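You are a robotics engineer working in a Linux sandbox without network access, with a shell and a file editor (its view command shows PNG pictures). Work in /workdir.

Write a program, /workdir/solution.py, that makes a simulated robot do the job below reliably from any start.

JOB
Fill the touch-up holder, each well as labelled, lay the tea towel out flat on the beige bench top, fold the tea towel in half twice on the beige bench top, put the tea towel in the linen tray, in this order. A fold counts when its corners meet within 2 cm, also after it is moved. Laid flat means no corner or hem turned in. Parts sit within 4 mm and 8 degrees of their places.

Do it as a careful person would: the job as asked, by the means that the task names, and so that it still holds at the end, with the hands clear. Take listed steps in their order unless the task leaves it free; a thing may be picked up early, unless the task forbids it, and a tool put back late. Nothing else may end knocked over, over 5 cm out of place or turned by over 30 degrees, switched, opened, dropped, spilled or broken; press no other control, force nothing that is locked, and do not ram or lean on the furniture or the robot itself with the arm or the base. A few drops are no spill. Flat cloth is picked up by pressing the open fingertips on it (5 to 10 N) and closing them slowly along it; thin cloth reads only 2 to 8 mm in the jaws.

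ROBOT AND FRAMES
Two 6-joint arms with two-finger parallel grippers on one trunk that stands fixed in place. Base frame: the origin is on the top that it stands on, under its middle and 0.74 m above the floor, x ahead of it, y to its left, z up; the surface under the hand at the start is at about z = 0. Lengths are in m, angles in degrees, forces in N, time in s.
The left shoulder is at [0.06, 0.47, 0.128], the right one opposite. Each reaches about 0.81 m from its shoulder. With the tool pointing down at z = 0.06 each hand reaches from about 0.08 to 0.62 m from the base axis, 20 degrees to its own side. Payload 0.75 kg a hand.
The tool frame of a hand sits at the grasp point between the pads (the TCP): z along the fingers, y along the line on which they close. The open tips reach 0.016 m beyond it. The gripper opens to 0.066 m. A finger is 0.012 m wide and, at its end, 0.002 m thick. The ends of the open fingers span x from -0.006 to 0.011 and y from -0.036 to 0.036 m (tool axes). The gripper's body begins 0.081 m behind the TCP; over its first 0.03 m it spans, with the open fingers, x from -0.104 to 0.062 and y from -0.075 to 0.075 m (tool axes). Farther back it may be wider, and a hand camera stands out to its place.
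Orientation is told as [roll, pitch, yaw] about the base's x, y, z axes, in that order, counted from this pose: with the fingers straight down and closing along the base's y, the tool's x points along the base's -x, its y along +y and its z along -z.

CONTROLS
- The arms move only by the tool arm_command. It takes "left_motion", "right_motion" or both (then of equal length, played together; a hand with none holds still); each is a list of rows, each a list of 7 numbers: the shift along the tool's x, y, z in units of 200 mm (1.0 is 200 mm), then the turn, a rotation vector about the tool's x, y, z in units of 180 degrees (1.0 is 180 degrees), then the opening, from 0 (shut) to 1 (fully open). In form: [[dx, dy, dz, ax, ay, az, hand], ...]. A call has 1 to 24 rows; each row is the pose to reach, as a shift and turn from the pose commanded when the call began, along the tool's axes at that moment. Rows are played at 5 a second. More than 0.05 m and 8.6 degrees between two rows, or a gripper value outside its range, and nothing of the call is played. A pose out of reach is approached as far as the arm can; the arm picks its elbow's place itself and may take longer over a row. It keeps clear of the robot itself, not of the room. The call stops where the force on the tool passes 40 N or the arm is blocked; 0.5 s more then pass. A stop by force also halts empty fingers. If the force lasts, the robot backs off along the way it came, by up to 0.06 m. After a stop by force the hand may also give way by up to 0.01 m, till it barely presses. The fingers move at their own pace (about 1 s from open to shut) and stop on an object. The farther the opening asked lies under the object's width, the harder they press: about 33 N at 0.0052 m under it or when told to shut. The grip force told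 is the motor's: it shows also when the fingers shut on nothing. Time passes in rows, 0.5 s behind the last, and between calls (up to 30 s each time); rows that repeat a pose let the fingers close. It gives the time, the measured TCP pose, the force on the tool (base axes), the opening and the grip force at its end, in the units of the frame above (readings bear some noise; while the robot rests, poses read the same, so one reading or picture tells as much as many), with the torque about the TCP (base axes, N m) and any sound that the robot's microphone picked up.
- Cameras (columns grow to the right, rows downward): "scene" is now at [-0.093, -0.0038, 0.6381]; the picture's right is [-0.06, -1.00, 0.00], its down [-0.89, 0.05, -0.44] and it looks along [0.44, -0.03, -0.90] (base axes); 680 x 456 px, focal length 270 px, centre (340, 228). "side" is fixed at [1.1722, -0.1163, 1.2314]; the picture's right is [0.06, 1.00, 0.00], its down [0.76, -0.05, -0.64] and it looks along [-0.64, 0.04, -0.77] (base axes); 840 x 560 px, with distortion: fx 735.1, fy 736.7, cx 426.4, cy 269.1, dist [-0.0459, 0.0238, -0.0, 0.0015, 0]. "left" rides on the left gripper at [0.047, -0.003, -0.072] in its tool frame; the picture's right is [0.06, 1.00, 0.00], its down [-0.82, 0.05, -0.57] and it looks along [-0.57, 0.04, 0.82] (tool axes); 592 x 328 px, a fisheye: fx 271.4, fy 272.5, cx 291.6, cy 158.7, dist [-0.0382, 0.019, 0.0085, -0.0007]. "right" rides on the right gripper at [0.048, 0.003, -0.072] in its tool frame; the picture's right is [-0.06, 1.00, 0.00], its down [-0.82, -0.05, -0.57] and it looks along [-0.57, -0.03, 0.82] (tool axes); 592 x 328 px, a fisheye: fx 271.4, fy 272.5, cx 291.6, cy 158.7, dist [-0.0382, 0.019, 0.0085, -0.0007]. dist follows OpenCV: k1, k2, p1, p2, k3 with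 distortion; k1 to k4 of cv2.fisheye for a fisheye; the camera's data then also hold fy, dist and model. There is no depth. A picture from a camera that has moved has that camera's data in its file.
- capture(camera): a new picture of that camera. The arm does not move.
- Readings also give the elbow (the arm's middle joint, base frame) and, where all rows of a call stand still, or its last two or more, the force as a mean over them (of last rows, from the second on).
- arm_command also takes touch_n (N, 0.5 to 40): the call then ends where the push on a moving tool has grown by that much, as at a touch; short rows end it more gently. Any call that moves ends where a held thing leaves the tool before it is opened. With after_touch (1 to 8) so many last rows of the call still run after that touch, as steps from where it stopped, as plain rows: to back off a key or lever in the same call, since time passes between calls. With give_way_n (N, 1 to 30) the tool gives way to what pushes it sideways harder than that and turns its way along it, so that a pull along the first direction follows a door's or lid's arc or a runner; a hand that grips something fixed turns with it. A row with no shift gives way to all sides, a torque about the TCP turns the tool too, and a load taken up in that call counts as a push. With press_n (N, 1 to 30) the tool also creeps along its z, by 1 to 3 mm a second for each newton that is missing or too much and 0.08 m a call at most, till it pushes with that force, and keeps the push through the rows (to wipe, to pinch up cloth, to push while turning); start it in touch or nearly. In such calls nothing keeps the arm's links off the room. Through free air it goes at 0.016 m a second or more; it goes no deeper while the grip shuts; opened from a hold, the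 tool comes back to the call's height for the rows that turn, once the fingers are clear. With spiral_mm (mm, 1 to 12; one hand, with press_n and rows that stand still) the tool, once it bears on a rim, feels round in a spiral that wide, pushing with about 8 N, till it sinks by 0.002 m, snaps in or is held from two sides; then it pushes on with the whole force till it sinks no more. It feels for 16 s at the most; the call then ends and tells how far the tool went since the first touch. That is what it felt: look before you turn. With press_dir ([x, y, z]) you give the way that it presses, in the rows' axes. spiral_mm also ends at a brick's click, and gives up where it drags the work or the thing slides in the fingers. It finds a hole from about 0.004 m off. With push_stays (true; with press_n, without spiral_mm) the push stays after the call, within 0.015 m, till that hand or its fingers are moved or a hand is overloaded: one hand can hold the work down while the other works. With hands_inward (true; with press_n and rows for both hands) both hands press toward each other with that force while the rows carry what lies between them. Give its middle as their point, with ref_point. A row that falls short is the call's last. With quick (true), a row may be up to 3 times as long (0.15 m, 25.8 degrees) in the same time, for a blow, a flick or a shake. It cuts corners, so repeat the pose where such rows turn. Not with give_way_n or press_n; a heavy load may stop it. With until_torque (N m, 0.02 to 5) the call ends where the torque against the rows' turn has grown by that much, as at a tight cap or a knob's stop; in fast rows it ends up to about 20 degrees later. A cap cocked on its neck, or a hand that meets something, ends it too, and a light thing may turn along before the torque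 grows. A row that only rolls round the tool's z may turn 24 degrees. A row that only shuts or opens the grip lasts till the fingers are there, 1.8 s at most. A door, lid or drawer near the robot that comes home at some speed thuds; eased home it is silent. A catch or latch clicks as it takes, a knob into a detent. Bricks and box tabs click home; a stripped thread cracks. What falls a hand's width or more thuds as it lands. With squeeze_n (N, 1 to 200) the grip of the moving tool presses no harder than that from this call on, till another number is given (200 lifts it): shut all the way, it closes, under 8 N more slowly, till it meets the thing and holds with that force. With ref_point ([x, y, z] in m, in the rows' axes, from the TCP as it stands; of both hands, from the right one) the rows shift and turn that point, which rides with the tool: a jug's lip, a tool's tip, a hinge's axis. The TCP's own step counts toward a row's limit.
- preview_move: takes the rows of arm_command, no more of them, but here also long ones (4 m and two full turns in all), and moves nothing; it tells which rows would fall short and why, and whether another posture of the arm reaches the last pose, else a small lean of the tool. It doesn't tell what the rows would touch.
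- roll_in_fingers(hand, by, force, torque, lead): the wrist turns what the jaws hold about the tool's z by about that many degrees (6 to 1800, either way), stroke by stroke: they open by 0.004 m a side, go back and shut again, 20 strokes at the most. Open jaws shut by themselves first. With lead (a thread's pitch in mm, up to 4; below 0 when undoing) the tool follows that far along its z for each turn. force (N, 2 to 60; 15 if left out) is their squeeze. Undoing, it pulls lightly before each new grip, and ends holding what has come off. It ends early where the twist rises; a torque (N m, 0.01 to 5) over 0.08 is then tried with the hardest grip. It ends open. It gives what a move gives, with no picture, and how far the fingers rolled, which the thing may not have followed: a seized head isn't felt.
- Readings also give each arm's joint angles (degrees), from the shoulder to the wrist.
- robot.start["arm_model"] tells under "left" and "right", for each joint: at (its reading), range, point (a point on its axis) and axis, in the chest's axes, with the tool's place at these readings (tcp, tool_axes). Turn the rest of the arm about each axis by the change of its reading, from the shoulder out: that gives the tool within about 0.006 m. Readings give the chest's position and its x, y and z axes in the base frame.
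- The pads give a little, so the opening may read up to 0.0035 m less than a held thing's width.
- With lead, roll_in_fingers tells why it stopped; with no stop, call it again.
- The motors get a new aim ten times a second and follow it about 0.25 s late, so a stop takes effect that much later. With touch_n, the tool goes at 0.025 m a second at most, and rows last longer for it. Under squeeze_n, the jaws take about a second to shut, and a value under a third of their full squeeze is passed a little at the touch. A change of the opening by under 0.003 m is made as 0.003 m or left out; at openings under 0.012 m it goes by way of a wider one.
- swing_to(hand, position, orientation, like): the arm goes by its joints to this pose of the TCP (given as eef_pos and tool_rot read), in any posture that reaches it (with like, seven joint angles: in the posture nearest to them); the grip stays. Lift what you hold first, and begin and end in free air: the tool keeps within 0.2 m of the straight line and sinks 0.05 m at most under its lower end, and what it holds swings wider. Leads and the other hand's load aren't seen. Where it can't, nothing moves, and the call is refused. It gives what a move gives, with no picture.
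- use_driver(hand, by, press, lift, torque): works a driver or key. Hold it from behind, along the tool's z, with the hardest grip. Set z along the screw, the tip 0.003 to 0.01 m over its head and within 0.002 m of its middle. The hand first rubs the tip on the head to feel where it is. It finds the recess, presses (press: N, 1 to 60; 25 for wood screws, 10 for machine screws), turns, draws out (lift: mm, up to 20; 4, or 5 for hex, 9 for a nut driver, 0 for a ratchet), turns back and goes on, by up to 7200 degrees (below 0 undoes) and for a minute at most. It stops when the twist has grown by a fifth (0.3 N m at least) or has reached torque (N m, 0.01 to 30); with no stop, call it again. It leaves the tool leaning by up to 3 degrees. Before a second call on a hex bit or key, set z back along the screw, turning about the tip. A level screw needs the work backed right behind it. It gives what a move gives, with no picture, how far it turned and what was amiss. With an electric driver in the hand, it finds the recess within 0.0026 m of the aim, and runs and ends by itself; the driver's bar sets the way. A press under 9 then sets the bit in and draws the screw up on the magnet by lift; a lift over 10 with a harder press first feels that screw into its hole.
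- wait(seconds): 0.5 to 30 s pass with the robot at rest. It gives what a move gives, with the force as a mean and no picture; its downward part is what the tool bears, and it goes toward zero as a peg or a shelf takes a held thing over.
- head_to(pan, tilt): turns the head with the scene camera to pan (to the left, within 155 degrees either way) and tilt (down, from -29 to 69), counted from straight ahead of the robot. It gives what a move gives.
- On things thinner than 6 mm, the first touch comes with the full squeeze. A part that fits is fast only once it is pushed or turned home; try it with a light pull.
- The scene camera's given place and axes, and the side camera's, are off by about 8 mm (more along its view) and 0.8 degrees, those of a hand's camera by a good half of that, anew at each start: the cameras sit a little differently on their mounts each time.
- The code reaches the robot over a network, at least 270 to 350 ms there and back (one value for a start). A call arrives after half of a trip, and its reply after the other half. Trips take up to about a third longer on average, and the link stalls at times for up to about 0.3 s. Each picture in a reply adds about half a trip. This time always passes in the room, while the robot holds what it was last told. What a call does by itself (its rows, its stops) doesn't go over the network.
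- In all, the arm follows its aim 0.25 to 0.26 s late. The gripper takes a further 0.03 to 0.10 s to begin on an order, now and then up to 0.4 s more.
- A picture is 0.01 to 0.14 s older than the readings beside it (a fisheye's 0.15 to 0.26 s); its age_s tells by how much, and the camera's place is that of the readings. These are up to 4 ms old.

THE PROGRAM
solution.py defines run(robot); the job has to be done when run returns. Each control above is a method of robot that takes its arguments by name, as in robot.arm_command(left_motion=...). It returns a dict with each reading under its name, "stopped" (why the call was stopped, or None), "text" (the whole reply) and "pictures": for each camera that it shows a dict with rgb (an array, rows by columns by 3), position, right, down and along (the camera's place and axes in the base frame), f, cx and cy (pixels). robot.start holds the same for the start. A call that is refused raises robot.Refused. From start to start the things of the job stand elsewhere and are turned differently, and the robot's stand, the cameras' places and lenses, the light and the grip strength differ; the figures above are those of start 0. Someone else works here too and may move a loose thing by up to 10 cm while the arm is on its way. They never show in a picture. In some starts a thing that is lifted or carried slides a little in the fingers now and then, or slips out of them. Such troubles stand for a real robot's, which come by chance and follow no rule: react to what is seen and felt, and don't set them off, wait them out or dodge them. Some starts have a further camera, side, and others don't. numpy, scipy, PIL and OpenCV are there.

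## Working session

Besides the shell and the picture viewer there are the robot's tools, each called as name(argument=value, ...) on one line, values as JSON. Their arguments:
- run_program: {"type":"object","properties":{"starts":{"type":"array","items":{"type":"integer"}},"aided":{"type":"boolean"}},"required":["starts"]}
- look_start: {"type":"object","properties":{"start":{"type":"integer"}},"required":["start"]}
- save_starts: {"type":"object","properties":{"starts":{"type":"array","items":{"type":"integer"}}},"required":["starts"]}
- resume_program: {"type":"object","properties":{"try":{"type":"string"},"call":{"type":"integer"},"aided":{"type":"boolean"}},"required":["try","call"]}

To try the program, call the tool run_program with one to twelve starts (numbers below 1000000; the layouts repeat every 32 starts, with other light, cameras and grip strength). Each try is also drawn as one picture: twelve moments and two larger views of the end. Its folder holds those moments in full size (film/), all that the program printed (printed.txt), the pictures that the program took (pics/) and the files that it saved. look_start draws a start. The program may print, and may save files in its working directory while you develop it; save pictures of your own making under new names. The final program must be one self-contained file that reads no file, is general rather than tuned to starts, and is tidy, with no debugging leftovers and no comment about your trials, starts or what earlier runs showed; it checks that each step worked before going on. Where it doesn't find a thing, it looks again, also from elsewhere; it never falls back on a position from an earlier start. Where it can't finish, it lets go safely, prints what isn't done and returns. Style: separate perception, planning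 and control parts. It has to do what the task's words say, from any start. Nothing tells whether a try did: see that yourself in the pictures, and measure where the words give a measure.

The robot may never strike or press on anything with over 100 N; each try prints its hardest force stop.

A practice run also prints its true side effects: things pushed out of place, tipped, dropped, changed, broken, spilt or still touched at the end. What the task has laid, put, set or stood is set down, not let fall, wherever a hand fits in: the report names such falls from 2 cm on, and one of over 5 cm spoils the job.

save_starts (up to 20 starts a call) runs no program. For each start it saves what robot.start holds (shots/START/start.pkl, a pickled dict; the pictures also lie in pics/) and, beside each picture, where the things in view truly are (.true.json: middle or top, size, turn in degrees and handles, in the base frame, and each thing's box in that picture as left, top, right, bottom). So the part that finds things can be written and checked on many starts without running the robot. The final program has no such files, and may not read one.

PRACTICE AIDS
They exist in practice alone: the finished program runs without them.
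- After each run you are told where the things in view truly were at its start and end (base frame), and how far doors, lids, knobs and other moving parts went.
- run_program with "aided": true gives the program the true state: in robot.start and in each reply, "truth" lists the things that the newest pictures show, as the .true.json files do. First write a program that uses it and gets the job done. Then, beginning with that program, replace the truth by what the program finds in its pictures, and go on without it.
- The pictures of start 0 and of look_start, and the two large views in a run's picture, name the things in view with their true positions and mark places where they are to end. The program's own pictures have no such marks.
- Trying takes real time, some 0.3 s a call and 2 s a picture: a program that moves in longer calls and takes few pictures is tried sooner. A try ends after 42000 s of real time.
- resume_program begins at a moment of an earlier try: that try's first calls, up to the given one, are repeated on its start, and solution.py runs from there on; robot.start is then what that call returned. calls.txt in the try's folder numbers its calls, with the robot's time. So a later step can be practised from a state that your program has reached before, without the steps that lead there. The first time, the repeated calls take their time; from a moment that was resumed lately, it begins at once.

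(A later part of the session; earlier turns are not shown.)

```bash
cd /workdir; cat src/00_head.py src/10_geometry.py src/23_see_towel.py
```

```text
"""Fill the touch-up holder, lay the tea towel flat, fold it twice and put it in the linen tray.

The file has five parts: geometry, perception, planning, control and the job itself.
Lengths are in metres and angles in radians unless a name or a call says degrees.
"""
import contextlib
import copy
import functools
import itertools
from collections import defaultdict, namedtuple

import cv2
import numpy as np
from scipy import ndimage
from scipy.optimize import least_squares
from scipy.spatial import cKDTree
from scipy.spatial.transform import Rotation
import os, pickle, sys, time  # dev
np.set_printoptions(suppress=True, precision=4, linewidth=200)  # dev
DEV = dict(n=0, t=0.0, f=None, calls=0, robot=None)  # dev
def log(*a):  # dev
    if DEV['f'] is None: DEV['f'] = open('log.txt', 'a') if DEV['robot'] else sys.stdout  # dev
    print('[%d %.0f]' % (DEV['calls'], DEV['t']), *a, file=DEV['f'], flush=True)  # dev
def dump(name, obj):  # dev
    if DEV['robot']: pickle.dump(obj, open('d%04d_%s.pkl' % (DEV['calls'], name), 'wb'))  # dev
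def show(name, rgb):  # dev
    if DEV['robot']: cv2.imwrite('v%04d_%s.jpg' % (DEV['calls'], name), np.ascontiguousarray(rgb[..., ::-1]))  # dev
def show_edges(name, view):  # dev
    im = np.where(view.blocked[..., None] > 0, view.rgb // 2 + np.uint8([40, 0, 0]), view.rgb).astype(np.uint8)  # dev
    im = cv2.resize(im, None, fx=2, fy=2, interpolation=cv2.INTER_CUBIC)  # dev
    for (u, v), ok in zip(*DEV['edges']): cv2.circle(im, (int((u * 2 + .5) * 8), int((v * 2 + .5) * 8)), 8, (0, 255, 0) if ok else (255, 0, 0), -1, shift=3)  # dev
    show(name, im); return im  # dev
def view_state(v): return {k: (tuple(x) if isinstance(x, Pose) else x) for k, x in vars(v).items() if k != 'colour'}  # dev


# ======================================================================================
# Geometry: poses, the arms' kinematics and the cameras
# ======================================================================================

UP = np.array([0.0, 0.0, 1.0])
FINGERS_DOWN = np.diag([-1.0, 1.0, -1.0])
FULL_GAP = 0.066
TIP_LENGTH = 0.016
FINGERTIP = np.array([0.004, 0.0, TIP_LENGTH])

Pose = namedtuple("Pose", "p R")


def unit(v):
    v = np.asarray(v, float)
    return v / np.maximum(np.linalg.norm(v, axis=-1, keepdims=True), 1e-12)


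def length(v):
    return np.linalg.norm(v, axis=-1)


def at(xy, z):
    """Points at height z over the given places."""
    xy = np.asarray(xy, float)[..., :2]
    return np.concatenate([xy, np.broadcast_to(z, xy.shape[:-1])[..., None]], axis=-1)


def heading(v):
    return np.arctan2(v[1], v[0])


def direction(angle):
    return np.stack([np.cos(angle), np.sin(angle)], axis=-1)


def left_of(v):
    return np.stack([-v[..., 1], v[..., 0]], axis=-1)


def wrap(angle, period=2 * np.pi):
    return (angle + period / 2) % period - period / 2


def turn(vector):
    return Rotation.from_rotvec(vector).as_matrix()


def turn_between(a, b):
    """The rotation vector, in base axes, that takes orientation a to orientation b."""
    return Rotation.from_matrix(b @ a.T).as_rotvec()


def about_y(a):
    c, s = np.cos(a), np.sin(a)
    return np.array([[c, 0, s], [0, 1, 0], [-s, 0, c]])


def about_z(a):
    c, s = np.cos(a), np.sin(a)
    return np.array([[c, -s, 0], [s, c, 0], [0, 0, 1]])


def pointing_down(yaw, lean=0.0, lean_heading=None):
    """A tool orientation: fingers down, then leant so that they point toward lean_heading."""
    toward = yaw if lean_heading is None else lean_heading
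    axis = np.array([np.sin(toward), -np.cos(toward), 0.0])
    return turn(axis * lean) @ about_z(yaw) @ FINGERS_DOWN


def blend(a, b, t):
    return Pose(a.p + t * (b.p - a.p), turn(t * turn_between(a.R, b.R)) @ a.R)


def compose(a, b):
    return Pose(a.p + a.R @ b.p, a.R @ b.R)


def relative(a, b):
    """Pose b as seen from pose a."""
    return Pose(a.R.T @ (b.p - a.p), a.R.T @ b.R)


def nudged(pose, shift_and_turn):
    return Pose(pose.p + shift_and_turn[:3], turn(shift_and_turn[3:]) @ pose.R)


def pivoted(pose, pivot, shift_and_turn):
    """A pose turned about a pivot, and shifted."""
    R = turn(shift_and_turn[3:])
    return Pose(pivot + shift_and_turn[:3] + R @ (pose.p - pivot), R @ pose.R)


def flat_pose(xy, yaw=0.0, z=0.0):
    return Pose(at(xy, z), about_z(yaw))


def placed(pose, points):
    return pose.p + np.asarray(points) @ pose.R.T


def tip_of(pose):
    """The point between the fingertips."""
    return placed(pose, FINGERTIP)


def tool_at(tip, R):
    return Pose(np.asarray(tip, float) - R @ FINGERTIP, R)


def moved(pose, offset):
    return Pose(pose.p + offset, pose.R)


def yaw_of(R):
    """The yaw that an orientation has once its fingers are brought straight down."""
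    axis = np.cross(R[:, 2], -UP)
    return heading(-(turn(unit(axis) * np.arctan2(length(axis), -R[2, 2])) @ R)[:, 0])


class Kinematics:
    """One arm's joints, and the fixed errors between its readings and its true pose."""

    UPPER_ARM = np.array([0.06, 0.0, 0.30])
    FOREARM = 0.30
    HAND = 0.20
    LIMITS = np.radians([[-175, 175], [-104, 70], [2, 178], [-175, 175], [-105, 126], [-175, 175]])

    def __init__(self, side):
        self.mirror = 1.0 if side == "right" else -1.0
        self.shoulder = np.array([0.06, -0.47 * self.mirror, 0.128])
        self.joint_errors = np.zeros(6)

    def from_readings(self, degrees):
        m = self.mirror
        return np.radians(np.delete(degrees, 2)) * [m, 1, 1, m, 1, m]

    def links(self, q):
        """The elbow, the wrist and the tool pose."""
        waist = about_z(q[0])
        elbow = self.shoulder + waist @ about_y(q[1]) @ self.UPPER_ARM
        forearm = waist @ about_y(q[1] + q[2])
        wrist = elbow + self.FOREARM * forearm[:, 2]
        R = forearm @ about_z(q[3]) @ about_y(q[4]) @ about_z(q[5])
        return elbow, wrist, Pose(wrist + self.HAND * R[:, 2], R)

    def forward(self, q):
        return self.links(q)[2]

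    def inverse(self, pose):
        """The elbow-up joints for a pose; a pose beyond reach gives the stretched arm."""
        d = pose.p - self.HAND * pose.R[:, 2] - self.shoulder
        upper, fore, span = length(self.UPPER_ARM), self.FOREARM, length(d)
        crank = np.arctan2(self.UPPER_ARM[0], self.UPPER_ARM[2])
        inner = np.arccos(np.clip((upper ** 2 + span ** 2 - fore ** 2) / (2 * upper * span), -1, 1))
        bend = np.arccos(np.clip((span ** 2 - upper ** 2 - fore ** 2) / (2 * upper * fore), -1, 1))
        q = np.zeros(6)
        q[:3] = heading(d), np.arctan2(length(d[:2]), d[2]) - inner - crank, bend + crank
        w = (about_z(q[0]) @ about_y(q[1] + q[2])).T @ pose.R
        q[3:] = np.arctan2(w[1, 2], w[0, 2]), np.arccos(np.clip(w[2, 2], -1, 1)), np.arctan2(w[2, 1], -w[2, 0])
        return q

    def margin(self, pose):
        """How far the pose keeps the joints from their limits and from stretched postures."""
        q = self.inverse(pose)
        low, high = self.LIMITS.T
        stretched = q[2] - np.radians(26)
        straight_wrist = q[4] - np.radians(15)
        rolled = np.radians(100) - abs(q[3])
        return min((q - low).min(), (high - q).min(), stretched, straight_wrist, rolled)

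    def shifted(self, pose, q, errors):
        a, b = self.forward(q), self.forward(q + errors)
        return Pose(pose.p + b.p - a.p, b.R @ a.R.T @ pose.R)

    def true_pose(self, read, q):
        return self.shifted(read, q, self.joint_errors)

    def read_pose(self, true):
        """The reading that the arm shows when the tool truly is at this pose."""
        return self.shifted(true, self.inverse(true), -self.joint_errors)

    def azimuth(self, point):
        return heading(np.asarray(point)[:2] - self.shoulder[:2])


class View:
    """A picture with the lens and the pose of the camera that took it."""

    def __init__(self, picture):
        self.rgb = np.asarray(picture["rgb"])
        u, _, v = np.linalg.svd(np.array([picture["right"], picture["down"], picture["along"]], float).T)
        self.given = self.pose = Pose(np.array(picture["position"], float), u @ v)
        self.focal = np.array([picture["f"], picture.get("fy", picture["f"])], float)
        self.centre = np.array([picture["cx"], picture["cy"]], float)
        self.fisheye = np.array(picture["dist"], float) if picture.get("model") == "fisheye" else None
        self.blocked = np.zeros(self.rgb.shape[:2], np.uint8)
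        if self.fisheye is not None:
            rows, cols = np.indices(self.blocked.shape)
            self.blocked[np.hypot(cols - self.centre[0], rows - self.centre[1]) > 0.48 * self.rgb.shape[1]] = 1

    def _bend(self, angle):
        return 1 + np.polyval(np.append(self.fisheye[::-1], 0.0), angle ** 2)

    def pixels(self, local):
        if self.fisheye is None:
            return local[..., :2] / np.maximum(local[..., 2:], 1e-3) * self.focal + self.centre
        radius = np.maximum(length(local[..., :2]), 1e-9)
        angle = np.minimum(np.arctan2(radius, local[..., 2]), 1.5)
        return local[..., :2] * (angle * self._bend(angle) / radius)[..., None] * self.focal + self.centre

    def project(self, points):
        return self.pixels((np.asarray(points, float) - self.pose.p) @ self.pose.R)

    def local_rays(self, uv):
        m = (np.asarray(uv, float) - self.centre) / self.focal
        if self.fisheye is None:
            return unit(at(m, 1.0))
        angle = bent = np.maximum(length(m), 1e-9)
        for _ in range(8):
            angle = bent / self._bend(angle)
        return at(m * (np.sin(angle) / bent)[..., None], np.cos(angle))

    def rays(self, uv):
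        return self.local_rays(uv) @ self.pose.R.T

    def on_level(self, uv, z):
        """Where the rays through these pixels meet the level plane at height z."""
        rays = self.rays(uv)
        return self.pose.p + rays * ((z - self.pose.p[2]) / np.minimum(rays[..., 2], -1e-3))[..., None]

    def sample(self, image, uv, outside=0.0):
        """Values of an image of this view's size at pixel positions of any shape."""
        uv = np.asarray(uv, np.float32)
        flat = uv.reshape(-1, 2)
        grid = np.resize(flat, (len(flat) // 1024 + 1, 1024, 2))
        values = cv2.remap(image, grid, None, cv2.INTER_LINEAR, borderValue=(outside,) * 4)
        return values.reshape((-1,) + image.shape[2:])[:len(flat)].reshape(uv.shape[:-1] + image.shape[2:])

    def sees(self, uv):
        return self.sample(self.blocked.astype(np.float32), uv, outside=1.0) < 0.01

    def outline_of(self, points):
        """A mask of the convex body that these points span."""
        mask = np.zeros_like(self.blocked)
        points = np.asarray(points, float).reshape(-1, 3)
        points = points[(points - self.pose.p) @ self.pose.R[:, 2] > 0.005]
        if len(points) > 2:
            hull = cv2.convexHull(np.round(np.clip(self.project(points), -2000, 2000) * 8).astype(np.int32))
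            cv2.fillConvexPoly(mask, hull, 1, shift=3)
        return mask


# ======================================================================================
# Perception: the towel and the tray
# ======================================================================================

TOWEL_SIZE = np.array([0.435, 0.295])
PLAID_PITCH = 0.040
PLAID_OFFSET = 0.0045
TRAY_HALF = np.array([0.1485, 0.1185])
TRAY_HEIGHT = 0.030
TRAY_FLOOR = 0.004
SHARP_CORNER, BLUNT_CORNER = np.radians([100, 120])
CORNER_SHARES = ((1, 1), (-1, 1), (-1, -1), (1, -1))

Tip = namedtuple("Tip", "p inward angle")


class Slab(namedtuple("Slab", "centre along size shortfall")):
    """The rectangle round a piece of cloth; shortfall is the farthest that the cloth stays inside its border."""

    def place(self, along, across):
        """The point at these shares, from -1 to 1, of the half length and the half width."""
        return self.centre + (along * self.size[0] * self.along + across * self.size[1] * left_of(self.along)) / 2

    def corners(self):
        return np.array([self.place(*shares) for shares in CORNER_SHARES])

    def facing(self, way):
        """The same slab with its long axis pointing to the side of a direction."""
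        return self._replace(along=self.along * np.copysign(1.0, self.along @ way))

    def pose(self):
        return flat_pose(self.centre, heading(self.along))


class Cloth:
    """The towel as seen from straight above; each place is taken from the nearest camera that sees it."""

    def __init__(self, views, chart, z=0.003):
        self.chart = chart
        self.colours = np.zeros(chart.shape + (3,), np.float32)
        nearest = np.full(chart.shape, np.inf)
        for view in views:
            colours, seen = chart.draw(view, view.colour, z)
            distance = np.where(seen, length(chart.places - view.pose.p[:2]), np.inf)
            self.colours[distance < nearest] = colours[distance < nearest]
            nearest = np.minimum(nearest, distance)
        self.seen = np.isfinite(nearest)
        blue, _ = blue_tint(self.colours)
        near_blue = ndimage.distance_transform_edt(blue < 0.04) * chart.cell < 0.008
        labels, _ = ndimage.label(ndimage.binary_opening((blue > -0.07) & near_blue & self.seen))
        blue_areas = np.bincount(labels[blue > 0.04], minlength=labels.max() + 1) * chart.cell ** 2
        self.mask = ndimage.binary_fill_holes((labels > 0) & (blue_areas[labels] > 0.0006))
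        self.points = chart.places[self.mask]
        self.area = len(self.points) * chart.cell ** 2
        DEV['cloth'] = self  # dev

    def tip_near(self, place, outward, reach=0.05):
        """The point of cloth that sticks out most near a place, or None if there is no cloth."""
        radius = 0.035
        points = self.points[length(self.points - place) < reach + radius]
        if (length(points - place) < reach).sum() < 20:
            return None
        for _ in range(4):
            near = points[length(points - place) < reach]
            ahead = near @ outward
            tip = near[ahead > ahead.max() - 0.001].mean(axis=0)
            behind = points[length(points - tip) < radius]
            outward = unit(tip - behind.mean(axis=0))
        return Tip(tip, -outward, 2 * len(behind) * (self.chart.cell / radius) ** 2)

    def corner_near(self, place, inward):
        """A corner by the sharp edge of its blue, with its angle just behind the tip; None if there is no cloth."""
        cell, depth = self.chart.cell, 0.01
        bridged = ndimage.distance_transform_edt(blue_tint(self.colours)[0] < 0.04) * cell < 0.006
        tight = self.mask & ndimage.binary_fill_holes(ndimage.distance_transform_edt(bridged) * cell > 0.0055)
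        points = self.chart.places[tight & (length(self.chart.places - place) < 0.08)]
        if len(points) < 200:
            return None
        behind = points @ inward - (points @ inward).min()
        angle = 2 * np.arctan((behind < depth).sum() * (cell / depth) ** 2)
        return Tip(points[behind < 0.0015].mean(axis=0), inward, angle)

    def tips(self):
        """The corners of the outline."""
        cells = int(0.03 / self.chart.cell)
        disc = (length(np.stack(np.indices((2 * cells + 1,) * 2), axis=-1) - cells) <= cells).astype(np.float32)
        share = cv2.filter2D((self.mask | ~self.seen).astype(np.float32), -1, disc / disc.sum())
        share[~self.mask] = 1.0
        tips = []
        for place in self.chart.places[(share == ndimage.minimum_filter(share, 2 * cells + 1)) & (share < 0.42)]:
            around = self.points[length(self.points - place) < 0.03].mean(axis=0)
            tip = self.tip_near(place, unit(place - around), 0.02)
            if tip and all(length(tip.p - other.p) > 0.02 for other in tips):
                tips.append(tip)
        return tips

    def distance_to(self, places):
        """How far places are from the cloth; nil where they are hidden."""
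        return self.chart.read(ndimage.distance_transform_edt(self.seen & ~self.mask) * self.chart.cell, places)

    def slab(self):
        centre, size, degrees = cv2.minAreaRect(self.points.astype(np.float32))
        along = direction(np.radians(degrees + 90 * (size[1] > size[0])))
        slab = Slab(np.array(centre), along, np.sort(size)[::-1], 0.0)
        corners = slab.corners()
        border = np.linspace(corners, np.roll(corners, 1, axis=0), 40)
        return slab._replace(shortfall=self.distance_to(border).max())

    def line_at_hem(self, place, inward):
        """Where the plaid's white line that runs inward from near a place meets the hem; None if none shows."""
        offsets = np.arange(-PLAID_PITCH / 2, PLAID_PITCH / 2, 0.0005)
        depths = np.arange(0.008, 0.07, 0.002)
        inner = ndimage.binary_erosion(self.mask, iterations=int(0.003 / self.chart.cell))
        redness = self.colours[..., 0] / np.maximum(self.colours[..., 2], 1.0)
        best = (0.12, None, None)
        for slant in np.radians(np.arange(-8, 9, 2)):
            way = direction(heading(inward) + slant)
            places = place + offsets[:, None, None] * left_of(way) + depths[:, None] * way
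            valid = self.chart.read(inner, places) > 0.99
            count = valid.sum(axis=1)
            profile = (self.chart.read(redness, places) * valid).sum(axis=1) / np.maximum(count, 1)
            if (count > 8).mean() > 0.6:
                rise = ndimage.gaussian_filter1d(np.where(count > 8, profile - np.median(profile[count > 8]), 0.0), 4)
                if rise.max() > best[0]:
                    best = (rise.max(), place + offsets[rise.argmax()] * left_of(way), way)
        _, start, way = best
        if start is None:
            return None
        line = start + np.arange(-0.03, 0.03, 0.0005)[:, None] * way
        covered = self.chart.read(self.mask, line) > 0.5
        return line[covered.argmax()] if covered.any() and not covered[0] else None


Hem = namedtuple("Hem", "fault left right way")


def hem_between(left, right, middle, fault=0.0):
    """A long hem; way is 1 if it lies beyond the cloth's middle, and -1 if it lies before it."""
    blunt = sum(abs(tip.angle - SHARP_CORNER) for tip in (left, right))
    fault += max(TOWEL_SIZE[0] - length(left.p - right.p), 0.0) + 0.03 * blunt
    return Hem(fault, left, right, int(np.copysign(1, (middle - right.p) @ left_of(left.p - right.p))))


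def long_hems(cloth):
    """The pairs of tips that look like the ends of a long hem."""
    hems = []
    for left, right in itertools.combinations(sorted(cloth.tips(), key=lambda tip: -tip.p[1]), 2):
        span, hem = length(left.p - right.p), unit(left.p - right.p)
        aside = (cloth.points - right.p) @ left_of(hem)
        outside = (aside * np.sign(aside.mean()) < -0.025).mean()
        if 0.35 < span < TOWEL_SIZE[0] + 0.025 and hem[1] > 0.45 and outside < 0.2 and cloth.area > 0.08:
            hems.append(hem_between(left, right, cloth.points.mean(axis=0), 0.2 * outside))
    return hems


def lies_flat(tips):
    """Whether these four corners are sharp and as far apart as the towel is long and wide."""
    places = np.array([tip.p for tip in tips])
    short = np.tile(TOWEL_SIZE, 2) - length(places - np.roll(places, -1, axis=0))
    log('  short', (short * 1000).round(), 'angles', np.degrees([c.angle for c in tips]).round())  # dev
    return (np.abs(short) < [0.026, 0.020] * 2).all() and max(tip.angle for tip in tips) < BLUNT_CORNER


def hanging_length(cloth, eye, hand):
    """How far the towel hangs down from a hand, by the nearest point of its outline as drawn on the bench."""
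    nearest = cloth.points[:, 0].min(initial=cloth.chart.places[..., 0].max())
    lowest = eye[2] * (1 - (hand[0] - 0.01 - eye[0]) / (nearest - eye[0]))
    return np.clip(hand[2] - lowest, 0.25, 0.5)


def tray_parts(tray):
    sides = np.array([-1, 1])
    return [placed(tray, box(TRAY_HALF[0] * sides, TRAY_HALF[1] * sides, (0.0, TRAY_HEIGHT)))]


def search_tray(view, bench, centre, reach, yaws, cell):
    """The tray's pose within reach of a place, by its pale inside and its bright rim, and how well they show."""
    stamp = Chart.around((0, 0), 0.21, cell)
    chart = Chart.around(centre, reach + 0.21, cell)
    colours, seen = chart.draw(view, view.colour, TRAY_HEIGHT)
    blue, _ = blue_tint(colours)
    light = np.log(colours.sum(axis=-1) + 30)
    over_bench = view.on_level(view.project(at(chart.places, TRAY_HEIGHT)), 0.0)[..., 0] < bench[0] - 0.01
    seen = ndimage.binary_erosion(seen, iterations=3) & (blue < 0.0)
    pale = np.clip((blue + 0.105) / 0.02, -1, 1) * (seen & over_bench)
    bright = np.clip((light - ndimage.gaussian_filter(light, 0.004 / cell)) / 0.04, -1, 1) * seen
    best = (-np.inf, None)
    for yaw in yaws:
        out = (np.abs(stamp.places @ about_z(yaw)[:2, :2]) - TRAY_HALF).max(axis=-1)
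        zones = [(pale, (out < -0.004) & (out > -0.04), 0.25), (pale, (out > 0.004) & (out < 0.035), -0.25),
                 (bright, np.abs(out) <= max(cell / 2, 0.001), 0.5)]
        score = sum(weight * cv2.matchTemplate(feature.astype(np.float32), (zone / zone.sum()).astype(np.float32),
                                               cv2.TM_CCORR) for feature, zone, weight in zones)
        index = np.unravel_index(score.argmax(), score.shape)
        if score[index] > best[0]:
            best = (score[index], flat_pose(chart.low + cell * np.array(index) - stamp.low, yaw))
    return best[1], best[0]


def find_tray(view, bench, centre=(0.38, -0.46), reach=0.2):
    """The tray's pose, with its long side about along x, or None."""
    rough, _ = search_tray(view, bench, centre, reach, np.radians(np.arange(-24, 25, 4)), 0.004)
    yaws = heading(rough.R[:, 0]) + np.radians(np.arange(-3, 3.1, 1))
    tray, score = search_tray(view, bench, rough.p, 0.016, yaws, 0.002)
    log('  tray', tray.p, '%.1f %.2f' % (np.degrees(heading(tray.R[:, 0])), score))  # dev
    return tray if score > 0.25 else None
def draw_cloth(cloth, tips=(), slab=None, marks=(), size=360):  # dev
    im = np.clip(cloth.colours, 0, 255).astype(np.uint8).copy(); im[cloth.mask ^ ndimage.binary_erosion(cloth.mask)] = (255, 0, 0)  # dev
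    P = lambda p: tuple(int(round(x)) for x in ((np.asarray(p)[:2] - cloth.chart.low) / cloth.chart.cell)[::-1])  # dev
    for t in tips: cv2.line(im, P(t.p), P(t.p + 0.03 * t.inward), (0, 255, 0), 1)  # dev
    if slab is not None: cv2.polylines(im, [np.array([P(c) for c in slab.corners()])], True, (255, 255, 0), 1)  # dev
    for m in marks: cv2.circle(im, P(m), 3, (255, 0, 255), 1)  # dev
    return im[::-1, ::-1]  # dev
```

```bash
cd /workdir; cat src/30_plan.py src/31_plan_towel.py
```

```text
# ======================================================================================
# Planning: where to look from, and how to take and set the containers
# ======================================================================================

SAFE_HEIGHT = 0.17
CAMERA_PLACE = np.array([0.0475, 0.0, -0.072])
CLEAR_SIGHT = unit([-0.35, 0.0, 0.94])


def parking_pose(kinematics):
    return Pose(np.array([0.31, kinematics.shoulder[1] * 1.03, 0.25]), pointing_down(0.0))


def looking_at(point, R, distance):
    """The tool pose from which the hand camera sees a point ahead of the fingertips."""
    return Pose(point - R @ (CAMERA_PLACE + distance * CLEAR_SIGHT), R)


def calibration_poses(kinematics, point, count):
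    """Tool poses in varied postures from which a point is seen from above, as near as the arm can get."""
    def good(pose):
        sight = unit(placed(pose, CAMERA_PLACE) - point)
        return pose.p[2] > SAFE_HEIGHT and sight[2] > 0.56 and kinematics.margin(pose) > 0.05

    toward = kinematics.azimuth(point)
    poses = []
    for yaw, lean, aside in np.radians([(0, 0, 0), (60, 0, 0), (25, 25, 70), (0, -22, 0), (-25, 25, -70), (-60, 0, 0),
                                        (0, 33, 0), (-50, 38, 0), (-85, 48, 0), (-20, 35, -20), (20, 35, 15),
                                        (50, 38, 0), (85, 48, 0), (0, 28, 0)]):
        R = pointing_down(toward + yaw, lean, toward + aside)
        poses += itertools.islice(filter(good, (looking_at(point, R, far) for far in np.arange(0.24, 0.55, 0.01))), 1)
    return poses[:count]


def arc(kinematics, start, goal, pieces=6, roll_delay=1.0):
    """Poses from start to goal along which the joints and the height change evenly; the roll may lag or lead."""
    first, last = kinematics.inverse(start), kinematics.inverse(goal)
    powers = np.array([1, 1, 1, 1, 1, roll_delay])
    return [raised(kinematics.forward(first + t ** powers * (last - first)), start.p[2] + t * (goal.p[2] - start.p[2]))
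            for t in np.linspace(0, 1, pieces + 1)[1:-1]] + [goal]


def raised(pose, z):
    return Pose(at(pose.p, z), pose.R)


def skin(corners, spacing=0.008):
    """Points on the faces of a box-like solid with these eight corners."""
    grid = corners.reshape(2, 2, 2, 3)
    shares = [np.linspace(0, 1, int(length(np.diff(grid, axis=axis)).max() / spacing) + 2) for axis in range(3)]
    mesh = box(*shares)
    mesh = mesh[((mesh == 0) | (mesh == 1)).any(axis=1)]
    u, v, w = (np.stack([1 - share, share], axis=1) for share in mesh.T)
    return np.einsum("ni,nj,nk,ijkd->nd", u, v, w, grid)


@functools.lru_cache(maxsize=64)
def hand_skin(gap):
    return np.vstack([skin(part, 0.007) for part in finger_parts(gap)] + [skin(part, 0.014) for part in hand_parts()])


class Obstacles:
    """Upright columns and the holder, which a hand has to keep clear of."""

    def __init__(self, arms, holder, containers):
        self.holder = holder
        columns = [(0.0, 0.0, POST_RADIUS + 0.008, 1.0), (0.0, 0.0, 0.06, 0.04)]
        for kinematics in arms:
            columns += [(*kinematics.shoulder[:2], *size) for size in ((FOOT_RADIUS, 0.075), (0.08, 0.11), (0.06, 0.18))]
        for kind, pose in containers.items():
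            if stands(pose):
                columns += [(*pose.p[:2], radius, pose.p[2] + z + 0.002) for radius, z in profile(kind)[3::2]]
            else:
                along = placed(pose, np.linspace(0.1, 0.9, 5)[:, None] * kind.height * UP)
                columns += [(x, y, kind.radius + 0.003, z + kind.radius) for x, y, z in along]
        self.columns = np.array(columns)

    def clearance(self, points):
        """The least distance of the points from any obstacle; below zero where they are inside one."""
        def distance(aside, above):
            return np.hypot(np.maximum(aside, 0), np.maximum(above, 0)) + np.minimum(np.maximum(aside, above), 0)

        columns = self.columns[length(self.columns[:, :2] - points[:, :2].mean(axis=0)) < 0.32]
        gaps = distance(length(points[:, None, :2] - columns[:, :2]) - columns[:, 2], points[:, 2:] - columns[:, 3])
        local = (points - self.holder.p) @ self.holder.R
        from_holder = distance((np.abs(local[:, :2]) - HOLDER_HALF).max(axis=1), local[:, 2] - HOLDER_TOP + 0.008)
        return min(gaps.min(initial=1.0), from_holder.min())


Grasp = namedtuple("Grasp", "pose gap clearance cost")
PAD_MIDDLE = np.array([0.003, 0.0, 0.0])
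ENOUGH_CLEARANCE = 0.012
YAWS = np.radians(np.arange(-160, 161, 10))


def grip_height(kind):
    """As low as the well allows for a short container, and on the body for a bottle."""
    return max(0.047, kind.height - (0.042 if kind.bottle else 0.020))


def best_hand_pose(kinematics, obstacles, options, gap):
    """Of poses with their costs, the reachable one that leaves the hand the most room for its cost."""
    points = hand_skin(gap)
    best = None
    for pose, cost in sorted(options, key=lambda option: option[1]):
        if best and cost >= best.cost:
            break
        if min(kinematics.margin(pose), kinematics.margin(raised(pose, SAFE_HEIGHT + 0.015))) > 0.03:
            clearance = min(obstacles.clearance(placed(pose, points)), 4 * placed(pose, points)[:, 2].min())
            cost += max(ENOUGH_CLEARANCE - clearance, 0.0)
            if best is None or cost < best.cost:
                best = Grasp(pose, gap, clearance, cost)
    return best


def tool_for(held, bottom, R):
    """The tool pose near orientation R that holds the container upright with its bottom at a point."""
    axis = R @ held.R[:, 2]
    upright = turn(unit(np.cross(axis, UP)) * np.arccos(np.clip(axis[2], -1, 1))) @ R
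    return Pose(bottom - upright @ held.p, upright)


def plan_setting(kinematics, obstacles, kind, held, bottom):
    """How to stand a held container at a point and let go of it."""
    azimuth = kinematics.azimuth(bottom)
    options = [(tool_for(held, bottom, pointing_down(azimuth + yaw)), 0.002 * abs(yaw)) for yaw in YAWS]
    return best_hand_pose(kinematics, obstacles, options, 2 * kind.radius + 0.009)


def plan_grasp(kinematics, obstacles, kind, container, seat):
    """How to take a standing container from above, with a lean that also suits its seat."""
    point = placed(container, grip_height(kind) * UP)
    azimuth = kinematics.azimuth(point)
    options = []
    for lean in np.radians([0, 10, -10, 20, -20]):
        poses = [Pose(point - R @ PAD_MIDDLE, R) for R in (pointing_down(azimuth + yaw, lean) for yaw in YAWS)]
        setting = plan_setting(kinematics, obstacles, kind, relative(poses[0], container), seat.p)
        if setting is not None:
            cost = 0.012 * abs(lean) + setting.cost
            options += [(pose, cost + 0.001 * abs(yaw)) for pose, yaw in zip(poses, YAWS)]
    return best_hand_pose(kinematics, obstacles, options, min(FULL_GAP, 2 * kind.radius + 0.016))


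def free_spot(kinematics, obstacles):
    """A place on the bench, handy for the arm, with room round it."""
    spots = Chart((0.22, 0.14), (0.34, 0.46), 0.02).places.reshape(-1, 2)
    room = [min(obstacles.clearance(at([spot], 0.01)), 0.09) for spot in spots]
    return at(spots[np.argmax(room - 0.1 * np.abs(length(spots - kinematics.shoulder[:2]) - 0.3))], 0.0)


def plan_righting(kinematics, obstacles, kind, container):
    """How to take a lying container: leaning, so that it can be stood up, or else from straight above."""
    point = placed(container, min(grip_height(kind), kind.height - 0.016) * UP)
    toward_bottom, spot = heading(-container.R[:, 2]), free_spot(kinematics, obstacles)
    gap = min(FULL_GAP, 2 * kind.radius + 0.016)
    options = []
    for lean, flip in itertools.product(np.radians([0, 30, 40, 50]), (0.0, np.pi)):
        R = pointing_down(toward_bottom + flip, lean, toward_bottom)
        pose = Pose(point - R @ PAD_MIDDLE, R)
        lowest = placed(pose, hand_skin(gap))[:, 2].min() - (point[2] - kind.radius)
        pose = raised(pose, pose.p[2] + max(0.004 - lowest, 0.0))
        setting = plan_setting(kinematics, obstacles, kind, relative(pose, container), spot)
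        if lean == 0:
            options.append((pose, 0.015))
        elif setting is not None and setting.clearance > 0.008 and pose.p[2] < point[2] + 0.01:
            options.append((pose, setting.cost))
    return best_hand_pose(kinematics, obstacles, options, gap)


def plan_setting_aside(kinematics, obstacles, kind, held):
    """How to leave a held container on the bench: standing, or else lying with its cap toward the arm."""
    spot = free_spot(kinematics, obstacles)
    if abs(held.R[2, 2]) > 0.3:
        return plan_setting(kinematics, obstacles, kind, held, spot)
    lying = lying_pose(kind, at(spot, kind.radius), kinematics.azimuth(spot) + np.pi)
    tool = compose(lying, relative(held, flat_pose((0.0, 0.0))))
    rolls = (turn(lying.R[:, 2] * angle) for angle in np.radians(np.arange(0, 360, 5)))
    tool = min((Pose(lying.p + R @ (tool.p - lying.p), R @ tool.R) for R in rolls), key=lambda pose: pose.R[2, 2])
    return best_hand_pose(kinematics, obstacles, [(tool, 0.0)], 2 * kind.radius + 0.012)


def plan_crossing(kinematics, obstacles, points, start, goal):
    """A route up from start and across to above goal, as low as the points of the hand and its load allow."""
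    def route_at(z, roll_delay):
        top = raised(start, max(z, start.p[2]))
        return [top] + arc(kinematics, top, raised(goal, z), 24, roll_delay)

    def room(route):
        return min(0.022, *(obstacles.clearance(placed(pose, points)) for pose in route))

    highest = max(0.22, goal.p[2])
    roll_delay = max((1.0, 4.0, 0.25), key=lambda delay: room(route_at(highest, delay)))
    best = room(route_at(highest, roll_delay))
    routes = (route_at(z, roll_delay) for z in np.append(np.arange(goal.p[2], highest, 0.01), highest))
    return next(route for route in routes if room(route) > best - 0.002)[::2]


# ======================================================================================
# Planning: where the hands go with the towel
# ======================================================================================

Hand = namedtuple("Hand", "kinematics pose")
LEAST_ROOM = 0.008
HOVER = 0.035


class Room(Obstacles):
    """The filled holder, the tray and the robot's stand; lane is the y of the free way between holder and tray."""

    def __init__(self, arms, holder, tray):
        super().__init__(arms, holder, {kind: seat_in(holder, kind) for kind in KINDS})
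        self.tray = tray
        self.holder_edge = holder_parts(holder)[0][:, 1].min()
        self.lane = (self.holder_edge + tray_parts(tray)[0][:, 1].max()) / 2 - 0.005

    def clearance(self, points):
        local = (points - self.tray.p) @ self.tray.R
        from_rim = np.abs((np.abs(local[:, :2]) - TRAY_HALF).max(axis=1)) - 0.002
        from_tray = np.hypot(np.maximum(from_rim, 0), np.maximum(local[:, 2] - TRAY_HEIGHT, 0))
        return min(super().clearance(points), from_tray.min())

    def in_tray(self, points, inset=0.0):
        local = (at(points, 0.0) - self.tray.p) @ self.tray.R
        return (np.abs(local[..., :2]) < TRAY_HALF - inset).all(axis=-1)

    def for_hand(self, kinematics, pose, gap):
        """The clearance of a hand from the obstacles, of its body from the bench and of its arm from the post."""
        return min(self.clearance(placed(pose, hand_skin(round(gap, 3)))),
                   placed(pose, np.vstack(hand_parts()))[:, 2].min(),
                   length(link_points(kinematics, pose)[:, :2]).min() - POST_RADIUS - 0.05)

    def for_route(self, kinematics, route, gap=0.0, margin=0.05):
        """The least clearance along a route; below zero where the arm cannot follow it."""
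        if any(kinematics.margin(pose) < margin for pose in route):
            return -1.0
        if np.abs(np.diff([kinematics.inverse(pose)[5] for pose in route])).max(initial=0.0) > np.pi:
            return -1.0
        return min(self.for_hand(kinematics, pose, gap) for pose in route)


def link_points(kinematics, pose):
    elbow, wrist, _ = kinematics.links(kinematics.inverse(pose))
    return np.vstack([np.linspace(kinematics.shoulder, elbow, 6), np.linspace(elbow, wrist, 7)])


@functools.lru_cache(maxsize=1)
def hand_tree():
    return cKDTree(hand_skin(0.04))


def apart(a, b):
    """How far two hands and their arms are from each other, up to a few centimetres."""
    def from_hand(points, hand, reach):
        return min(hand_tree().query((points - hand.pose.p) @ hand.pose.R, distance_upper_bound=reach)[0].min(), reach)

    links_a, links_b = link_points(*a), link_points(*b)
    return min(from_hand(placed(a.pose, hand_skin(0.04)[::3]), b, 0.06),
               from_hand(links_a, b, 0.11) - 0.05, from_hand(links_b, a, 0.11) - 0.05,
               length(links_a[:, None] - links_b).min() - 0.10)


def reaching(kinematics, tip, R):
    """The pose with the fingertips at a point, leaning outward from orientation R as little as the reach allows."""
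    axis = at(-left_of(direction(kinematics.azimuth(tip))), 0.0)
    poses = [tool_at(tip, R)]
    for lean in np.arange(0.03, 1.9, 0.03):
        if kinematics.margin(poses[-1]) > 0.13:
            return poses[-1]
        poses.append(tool_at(tip, turn(axis * lean) @ R))
    return max(poses, key=kinematics.margin)


def in_steps(poses, step=0.04):
    """The way from the first pose through the others, in short steps."""
    steps = []
    for a, b in zip(poses, poses[1:]):
        count = int(max(length(b.p - a.p) / step, length(turn_between(a.R, b.R)) / 0.25)) + 1
        steps += [blend(a, b, t) for t in np.arange(1, count + 1) / count]
    return steps


def plan_transfer(room, hand, goal, gap, other):
    """A route for an empty hand over the cloth and the obstacles, clear of the other hand."""
    kinematics, start = hand

    def lifted(pose, height):
        return reaching(kinematics, at(tip_of(pose), max(height, tip_of(pose)[2])), pose.R)

    def over(height, detour):
        top, end = lifted(start, height), lifted(moved(goal, at(unit(goal.p - other.pose.p) * detour, 0.0)), height)
        first, last = kinematics.inverse(top), kinematics.inverse(end)
        return [kinematics.forward(joints) for joints in np.linspace(first, last, 9)] + [blend(end, goal, 0.5), goal]

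    def clearance(route):
        return min(0.035, *(room.for_hand(kinematics, pose, gap) for pose in route[1:-2]),
                   *(apart(Hand(kinematics, pose), other) + 0.01 for pose in route[1:]))

    if length((goal.p - start.p)[:2]) < 0.06 and length(turn_between(start.R, goal.R)) < 0.5:
        return [raised(start, max(start.p[2], min(goal.p[2], start.p[2] + 0.03))), goal]
    best = None
    for height, detour in itertools.product((0.11, 0.15, 0.20), (0.0, 0.04, 0.08)):
        route = over(height, detour)
        free = clearance(route)
        if best is None or free > best[0] + 0.003:
            best = (free, route)
        if free >= 0.035:
            break
    if best[0] < 0.02: log('   tight transfer %.3f' % best[0])  # dev
    return best[1]


def pinch_poses(kinematics, room, spot, across, gap, slack=0):
    """Poses with both fingertips at the height of a spot, closing along a direction give or take some degrees.

    They come with their costs, the cheapest first.
    """
    azimuth = kinematics.azimuth(spot)
    options = []
    for skew, flip, lean in itertools.product(range(-slack, slack + 1, 15), (-90, 90), range(-35, 36, 5)):
        yaw = heading(across) + np.radians(skew + flip)
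        cost = np.radians(1.5 * abs(skew) + abs(lean)) + 0.05 * abs(wrap(yaw - azimuth))
        options.append((cost, tool_at(spot, pointing_down(yaw, np.radians(lean)))))
    for cost, pose in sorted(options, key=lambda option: option[0]):
        if room.for_route(kinematics, [pose, moved(pose, 0.06 * UP)], gap, margin=0.11) > LEAST_ROOM:
            yield cost, pose


def plan_pinch(kinematics, room, spot, across, gap, slack=0, other=None):
    """The best pose for a pinch, or None."""
    poses = (pose for _, pose in pinch_poses(kinematics, room, spot, across, gap, slack))
    return next((pose for pose in poses if other is None or apart(Hand(kinematics, pose), other) > 0.015), None)


def plan_look(kinematics, room, point, yaw, distance):
    """A pose from which the hand camera sees a point from above, at about this yaw or half a turn from it; or None."""
    azimuth = kinematics.azimuth(point)
    yaws = sorted((yaw, yaw + np.pi), key=lambda each: abs(wrap(each - azimuth)) - 0.9 * (each == yaw))
    poses = (looking_at(point, pointing_down(each, lean, azimuth), distance)
             for each in yaws for lean in np.arange(0.0, 1.1, 0.04))
    return next((pose for pose in poses if room.for_route(kinematics, [pose], FULL_GAP, margin=0.08) > 0.02), None)


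def holding_route(hand, tips, turned=0.0):
    """Upright poses that take the fingertips through some points while the hand's yaw changes by an angle."""
    kinematics, start = hand
    corners = np.vstack([tip_of(start), tips])
    points = np.vstack([np.linspace(a, b, 4)[1:] for a, b in zip(corners, corners[1:])])
    first, last = kinematics.azimuth(corners[0]), kinematics.azimuth(corners[-1])
    roll = wrap(yaw_of(start.R) - first)
    rolls = np.linspace(roll, np.clip(roll + turned - wrap(last - first), -2.6, 2.6), len(points) + 1)[1:]
    return [reaching(kinematics, point, pointing_down(kinematics.azimuth(point) + roll))
            for point, roll in zip(points, rolls)]


def pair_routes(hands, middles, shares=None, span=None):
    """Routes for the left and the right hand on which their middle goes through some points.

    By the given share of the way at each point, the line between them is turned to run along y.
    """
    line = tip_of(hands[0].pose) - tip_of(hands[1].pose)
    turned = 0.0 if shares is None else wrap(np.pi / 2 - heading(line))
    shares = np.zeros(len(middles)) if shares is None else np.array(shares)
    halves = at(direction(heading(line) + turned * shares) * (span or length(line[:2])) / 2, 0.0)
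    return [holding_route(hand, np.array(middles) + side * halves, turned) for hand, side in zip(hands, (1, -1))]


def plan_hem_lift(room, hands, way):
    """Routes that raise a held hem to where it hangs free, ready to be laid out toward +x (way 1) or -x (way -1)."""
    middle = (tip_of(hands[0].pose) + tip_of(hands[1].pose))[:2] / 2
    shares, heights = np.array([0.15, 0.4, 0.8, 1.0]), np.array([0.08, 0.17, 0.28, 0.33])
    options = []
    for x in (0.125, 0.145, 0.17) if way > 0 else (0.49, 0.47, 0.44):
        middles = at(middle + shares[:, None] * ([x, room.lane] - middle), heights)
        options.append(pair_routes(hands, middles, [0.1, 0.4, 0.9, 1.0]))
        if all(room.for_route(hand.kinematics, route[-3:]) > 0.02 for hand, route in zip(hands, options[-1])):
            break
    return options[-1]


def plan_lay(hands, end_x, top):
    """Poses for two hands that lay hanging cloth out from a height.

    They sink slowly at first, so that its lower corners slide on the bench and are not turned under.
    """
    start = np.mean([tip_of(hand.pose) for hand in hands], axis=0)
    shares, heights = np.array([(0.0, 1.0), (0.36, 0.76), (0.64, 0.57), (0.83, 0.38), (0.95, 0.21), (1.0, 0.145)]).T
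    middles = at(start[:2] + shares[:, None] * [end_x - start[0], 0.0], heights * top)
    return [route[2::3] for route in pair_routes(hands, middles)]


def plan_stroke(kinematics, room, tip, outward):
    """Poses for shut fingers that stroke along a hem toward its corner; None if they do not fit."""
    start = at(tip.p + 0.022 * tip.inward, 0.001)
    pose = plan_pinch(kinematics, room, at(start[:2] + 0.016 * outward, 0.001), outward, 0.0, 90)
    return pose and [moved(pose, at(-back * outward, 0.0)) for back in (0.016, 0.0)]


Fold = namedtuple("Fold", "hang inset gap least_gaps tilts")
FIRST_FOLD = Fold(hang=0.127, inset=0.016, gap=0.050, least_gaps=(0.001, 0.001), tilts=[(14, 45), (24, 45)])
SECOND_FOLD = Fold(hang=0.197, inset=0.012, gap=0.054, least_gaps=(0.0034, 0.001), tilts=[(30, 30), (38, 30), (46, 30)])
FoldPlan = namedtuple("FoldPlan", "ends pinches base lift lay")


def edge_frame(xy, z, way, tilt=0.0):
    """The frame of a held edge that travels along a way, with the hands leaning ahead of it."""
    return Pose(at(xy, z), about_z(heading(way)) @ about_y(tilt))


def fold_frames(fold, end, first_tilt, last_tilt):
    """Frames for a fold's edge from where the cloth hangs free to where it lies, after being drawn toward -x."""
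    way, hang = np.array([-1.0, 0.0]), fold.hang
    course = [(hang + 0.11, hang + 0.018, 0.0), (hang + 0.07, hang - 0.008, 0.0), (hang - 0.02, hang - 0.045, 0.3),
              (0.04, 0.038, 1.0), (0.012, 0.017, 1.0), (0.0, 0.011, 1.0)]
    return [edge_frame(end - before * way, z, way, np.radians(first_tilt + share * (last_tilt - first_tilt)))
            for before, z, share in course]


def fold_ends(room, fold):
    """Places where a fold's edge may be laid down: in the lane if it is long, or else between the two arms."""
    if fold is FIRST_FOLD:
        nearest = 0.21 + 0.5 * max(-0.07 - room.lane, 0.0)
        return box((nearest, nearest + 0.025), (room.lane, room.lane + 0.015))
    return box((0.178, 0.163), min(-0.01, room.holder_edge - 0.135) + np.array([0.0, 0.015]))


def plan_fold(arms, room, fold, ends):
    """How both hands pinch a fold's line near its ends (left, right), lift it and lay it down; None if they cannot."""
    line, middle = unit(ends[0] - ends[1]), ends.mean(axis=0)
    base = edge_frame(middle, 0.001, left_of(line))
    spots = at(ends + fold.inset * np.array([-line, line]), 0.001)
    options = [list(pinch_poses(kinematics, room, spot, left_of(line), fold.gap))
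               for kinematics, spot in zip(arms, spots)]
    for tilts, end in itertools.product(fold.tilts, fold_ends(room, fold)):
        lay = fold_frames(fold, end, *tilts)
        hanging = moved(lay[0], 0.012 * UP)
        free = Pose(np.array([middle[0], (middle[1] + end[1]) / 2, hanging.p[2]]), blend(base, hanging, 0.3).R)
        lift = [raised(base, 0.03), free, hanging]
        frames = [base] + in_steps([base] + lift + lay, 0.08)
        routes = []
        for kinematics, poses in zip(arms, options):
            own = ((cost, [compose(frame, relative(base, pose)) for frame in frames]) for cost, pose in poses)
            routes.append([(cost, route) for cost, route in own if room.for_route(kinematics, route) > LEAST_ROOM])
        for (_, left), (_, right) in sorted(itertools.product(*routes), key=lambda pair: pair[0][0] + pair[1][0]):
            if all(apart(Hand(arms[0], a), Hand(arms[1], b)) > 0.02 for a, b in zip(left, right)):
                log('   fold plan', tilts, end, [np.degrees([np.arccos(-g.R[2, 2]), yaw_of(g.R)]).round() for g in (left[0], right[0])], 'room', [round(room.for_route(k, r), 3) for k, r in zip(arms, (left, right))], 'margin', [round(min(map(k.margin, r)), 2) for k, r in zip(arms, (left, right))])  # dev
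                return FoldPlan(ends, (left[0], right[0]), base, in_steps(lift), in_steps(lay))
    return None


def place_for_second_fold(room):
    """Where the once-folded towel lies best: along x, and far enough from the holder for the left hand to lean."""
    return flat_pose((0.31, min(-0.02, room.holder_edge - 0.21)), np.pi)


def plan_slide(kinematics, now, goal, contact):
    """Poses for shut fingers that rest on a point of a flat piece and take it along from one pose to another."""
    frames = [now] + in_steps([now, goal], 0.05)
    points = [placed(frame, at(contact * (1 + 0.02 * i / len(frames)), 0.003)) for i, frame in enumerate(frames)]
    turned = np.linspace(0, turn_between(now.R, goal.R)[2], len(frames))
    first, last = kinematics.azimuth(points[0]), kinematics.azimuth(points[-1])
    yaw = first + wrap(last - first - turned[-1]) / 2
    return [reaching(kinematics, point, pointing_down(yaw + angle)) for point, angle in zip(points, turned)]


SCOOP_GAP = 0.04
SCOOP_TILT = np.radians(45)
Scoop = namedtuple("Scoop", "before under shut")


def plan_scoop(kinematics, room, nose, outward):
    """How the lower finger slides on the bench under a fold's edge and the upper one shuts on it; or None."""
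    yaw = min((heading(outward) + side * np.pi / 2 for side in (-1, 1)),
              key=lambda yaw: abs(wrap(yaw - kinematics.azimuth(nose))))
    R = pointing_down(yaw, SCOOP_TILT, heading(-outward))
    to_lower_tip = -np.sign(R[2, 1]) * R[:, 1] * SCOOP_GAP / 2
    before, under = (tool_at(at(nose + ahead * outward, 0.0) - to_lower_tip, R) for ahead in (0.02, -0.022))
    fits = room.for_route(kinematics, [moved(before, 0.06 * UP), before, under], SCOOP_GAP, margin=0.1) > 0.012
    return Scoop(before, under, moved(under, to_lower_tip)) if fits else None


def plan_carry(hand, tray, outward):
    """Routes that lift a scooped packet, take it beyond the tray's far rim, and lay it in over that rim."""
    kinematics, start = hand
    nose, hang, way = tip_of(start)[:2], SECOND_FOLD.hang, -tray.R[:2, 0]
    hold = relative(edge_frame(nose, tip_of(start)[2], outward, SCOOP_TILT), start)
    rim = tray.p[:2] - TRAY_HALF[0] * way

    def pose(xy, z, way):
        poses = [compose(edge_frame(xy, z, way, tilt), hold) for tilt in np.radians(np.arange(22, 61, 4))]
        return next((pose for pose in poses if kinematics.margin(moved(pose, 0.02 * UP)) > 0.1), poses[-1])

    high = hang + 0.075
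    lift = [moved(start, 0.025 * UP)] + [pose(nose - back * outward, z, outward)
                                         for back, z in ((0.03, 0.12), (0.09, hang), (0.11, high))]
    course = [(-0.045, hang + 0.012), (0.02, hang + 0.012), (0.055, hang - 0.003), (0.085, hang - 0.038),
              (0.107, hang - 0.072), (0.14, hang - 0.095), (0.2, 0.056), (TRAY_HALF[0] + 0.088, 0.022)]
    return lift, pose(rim - 0.045 * way, high, way), [pose(rim + inside * way, z, way) for inside, z in course]
```

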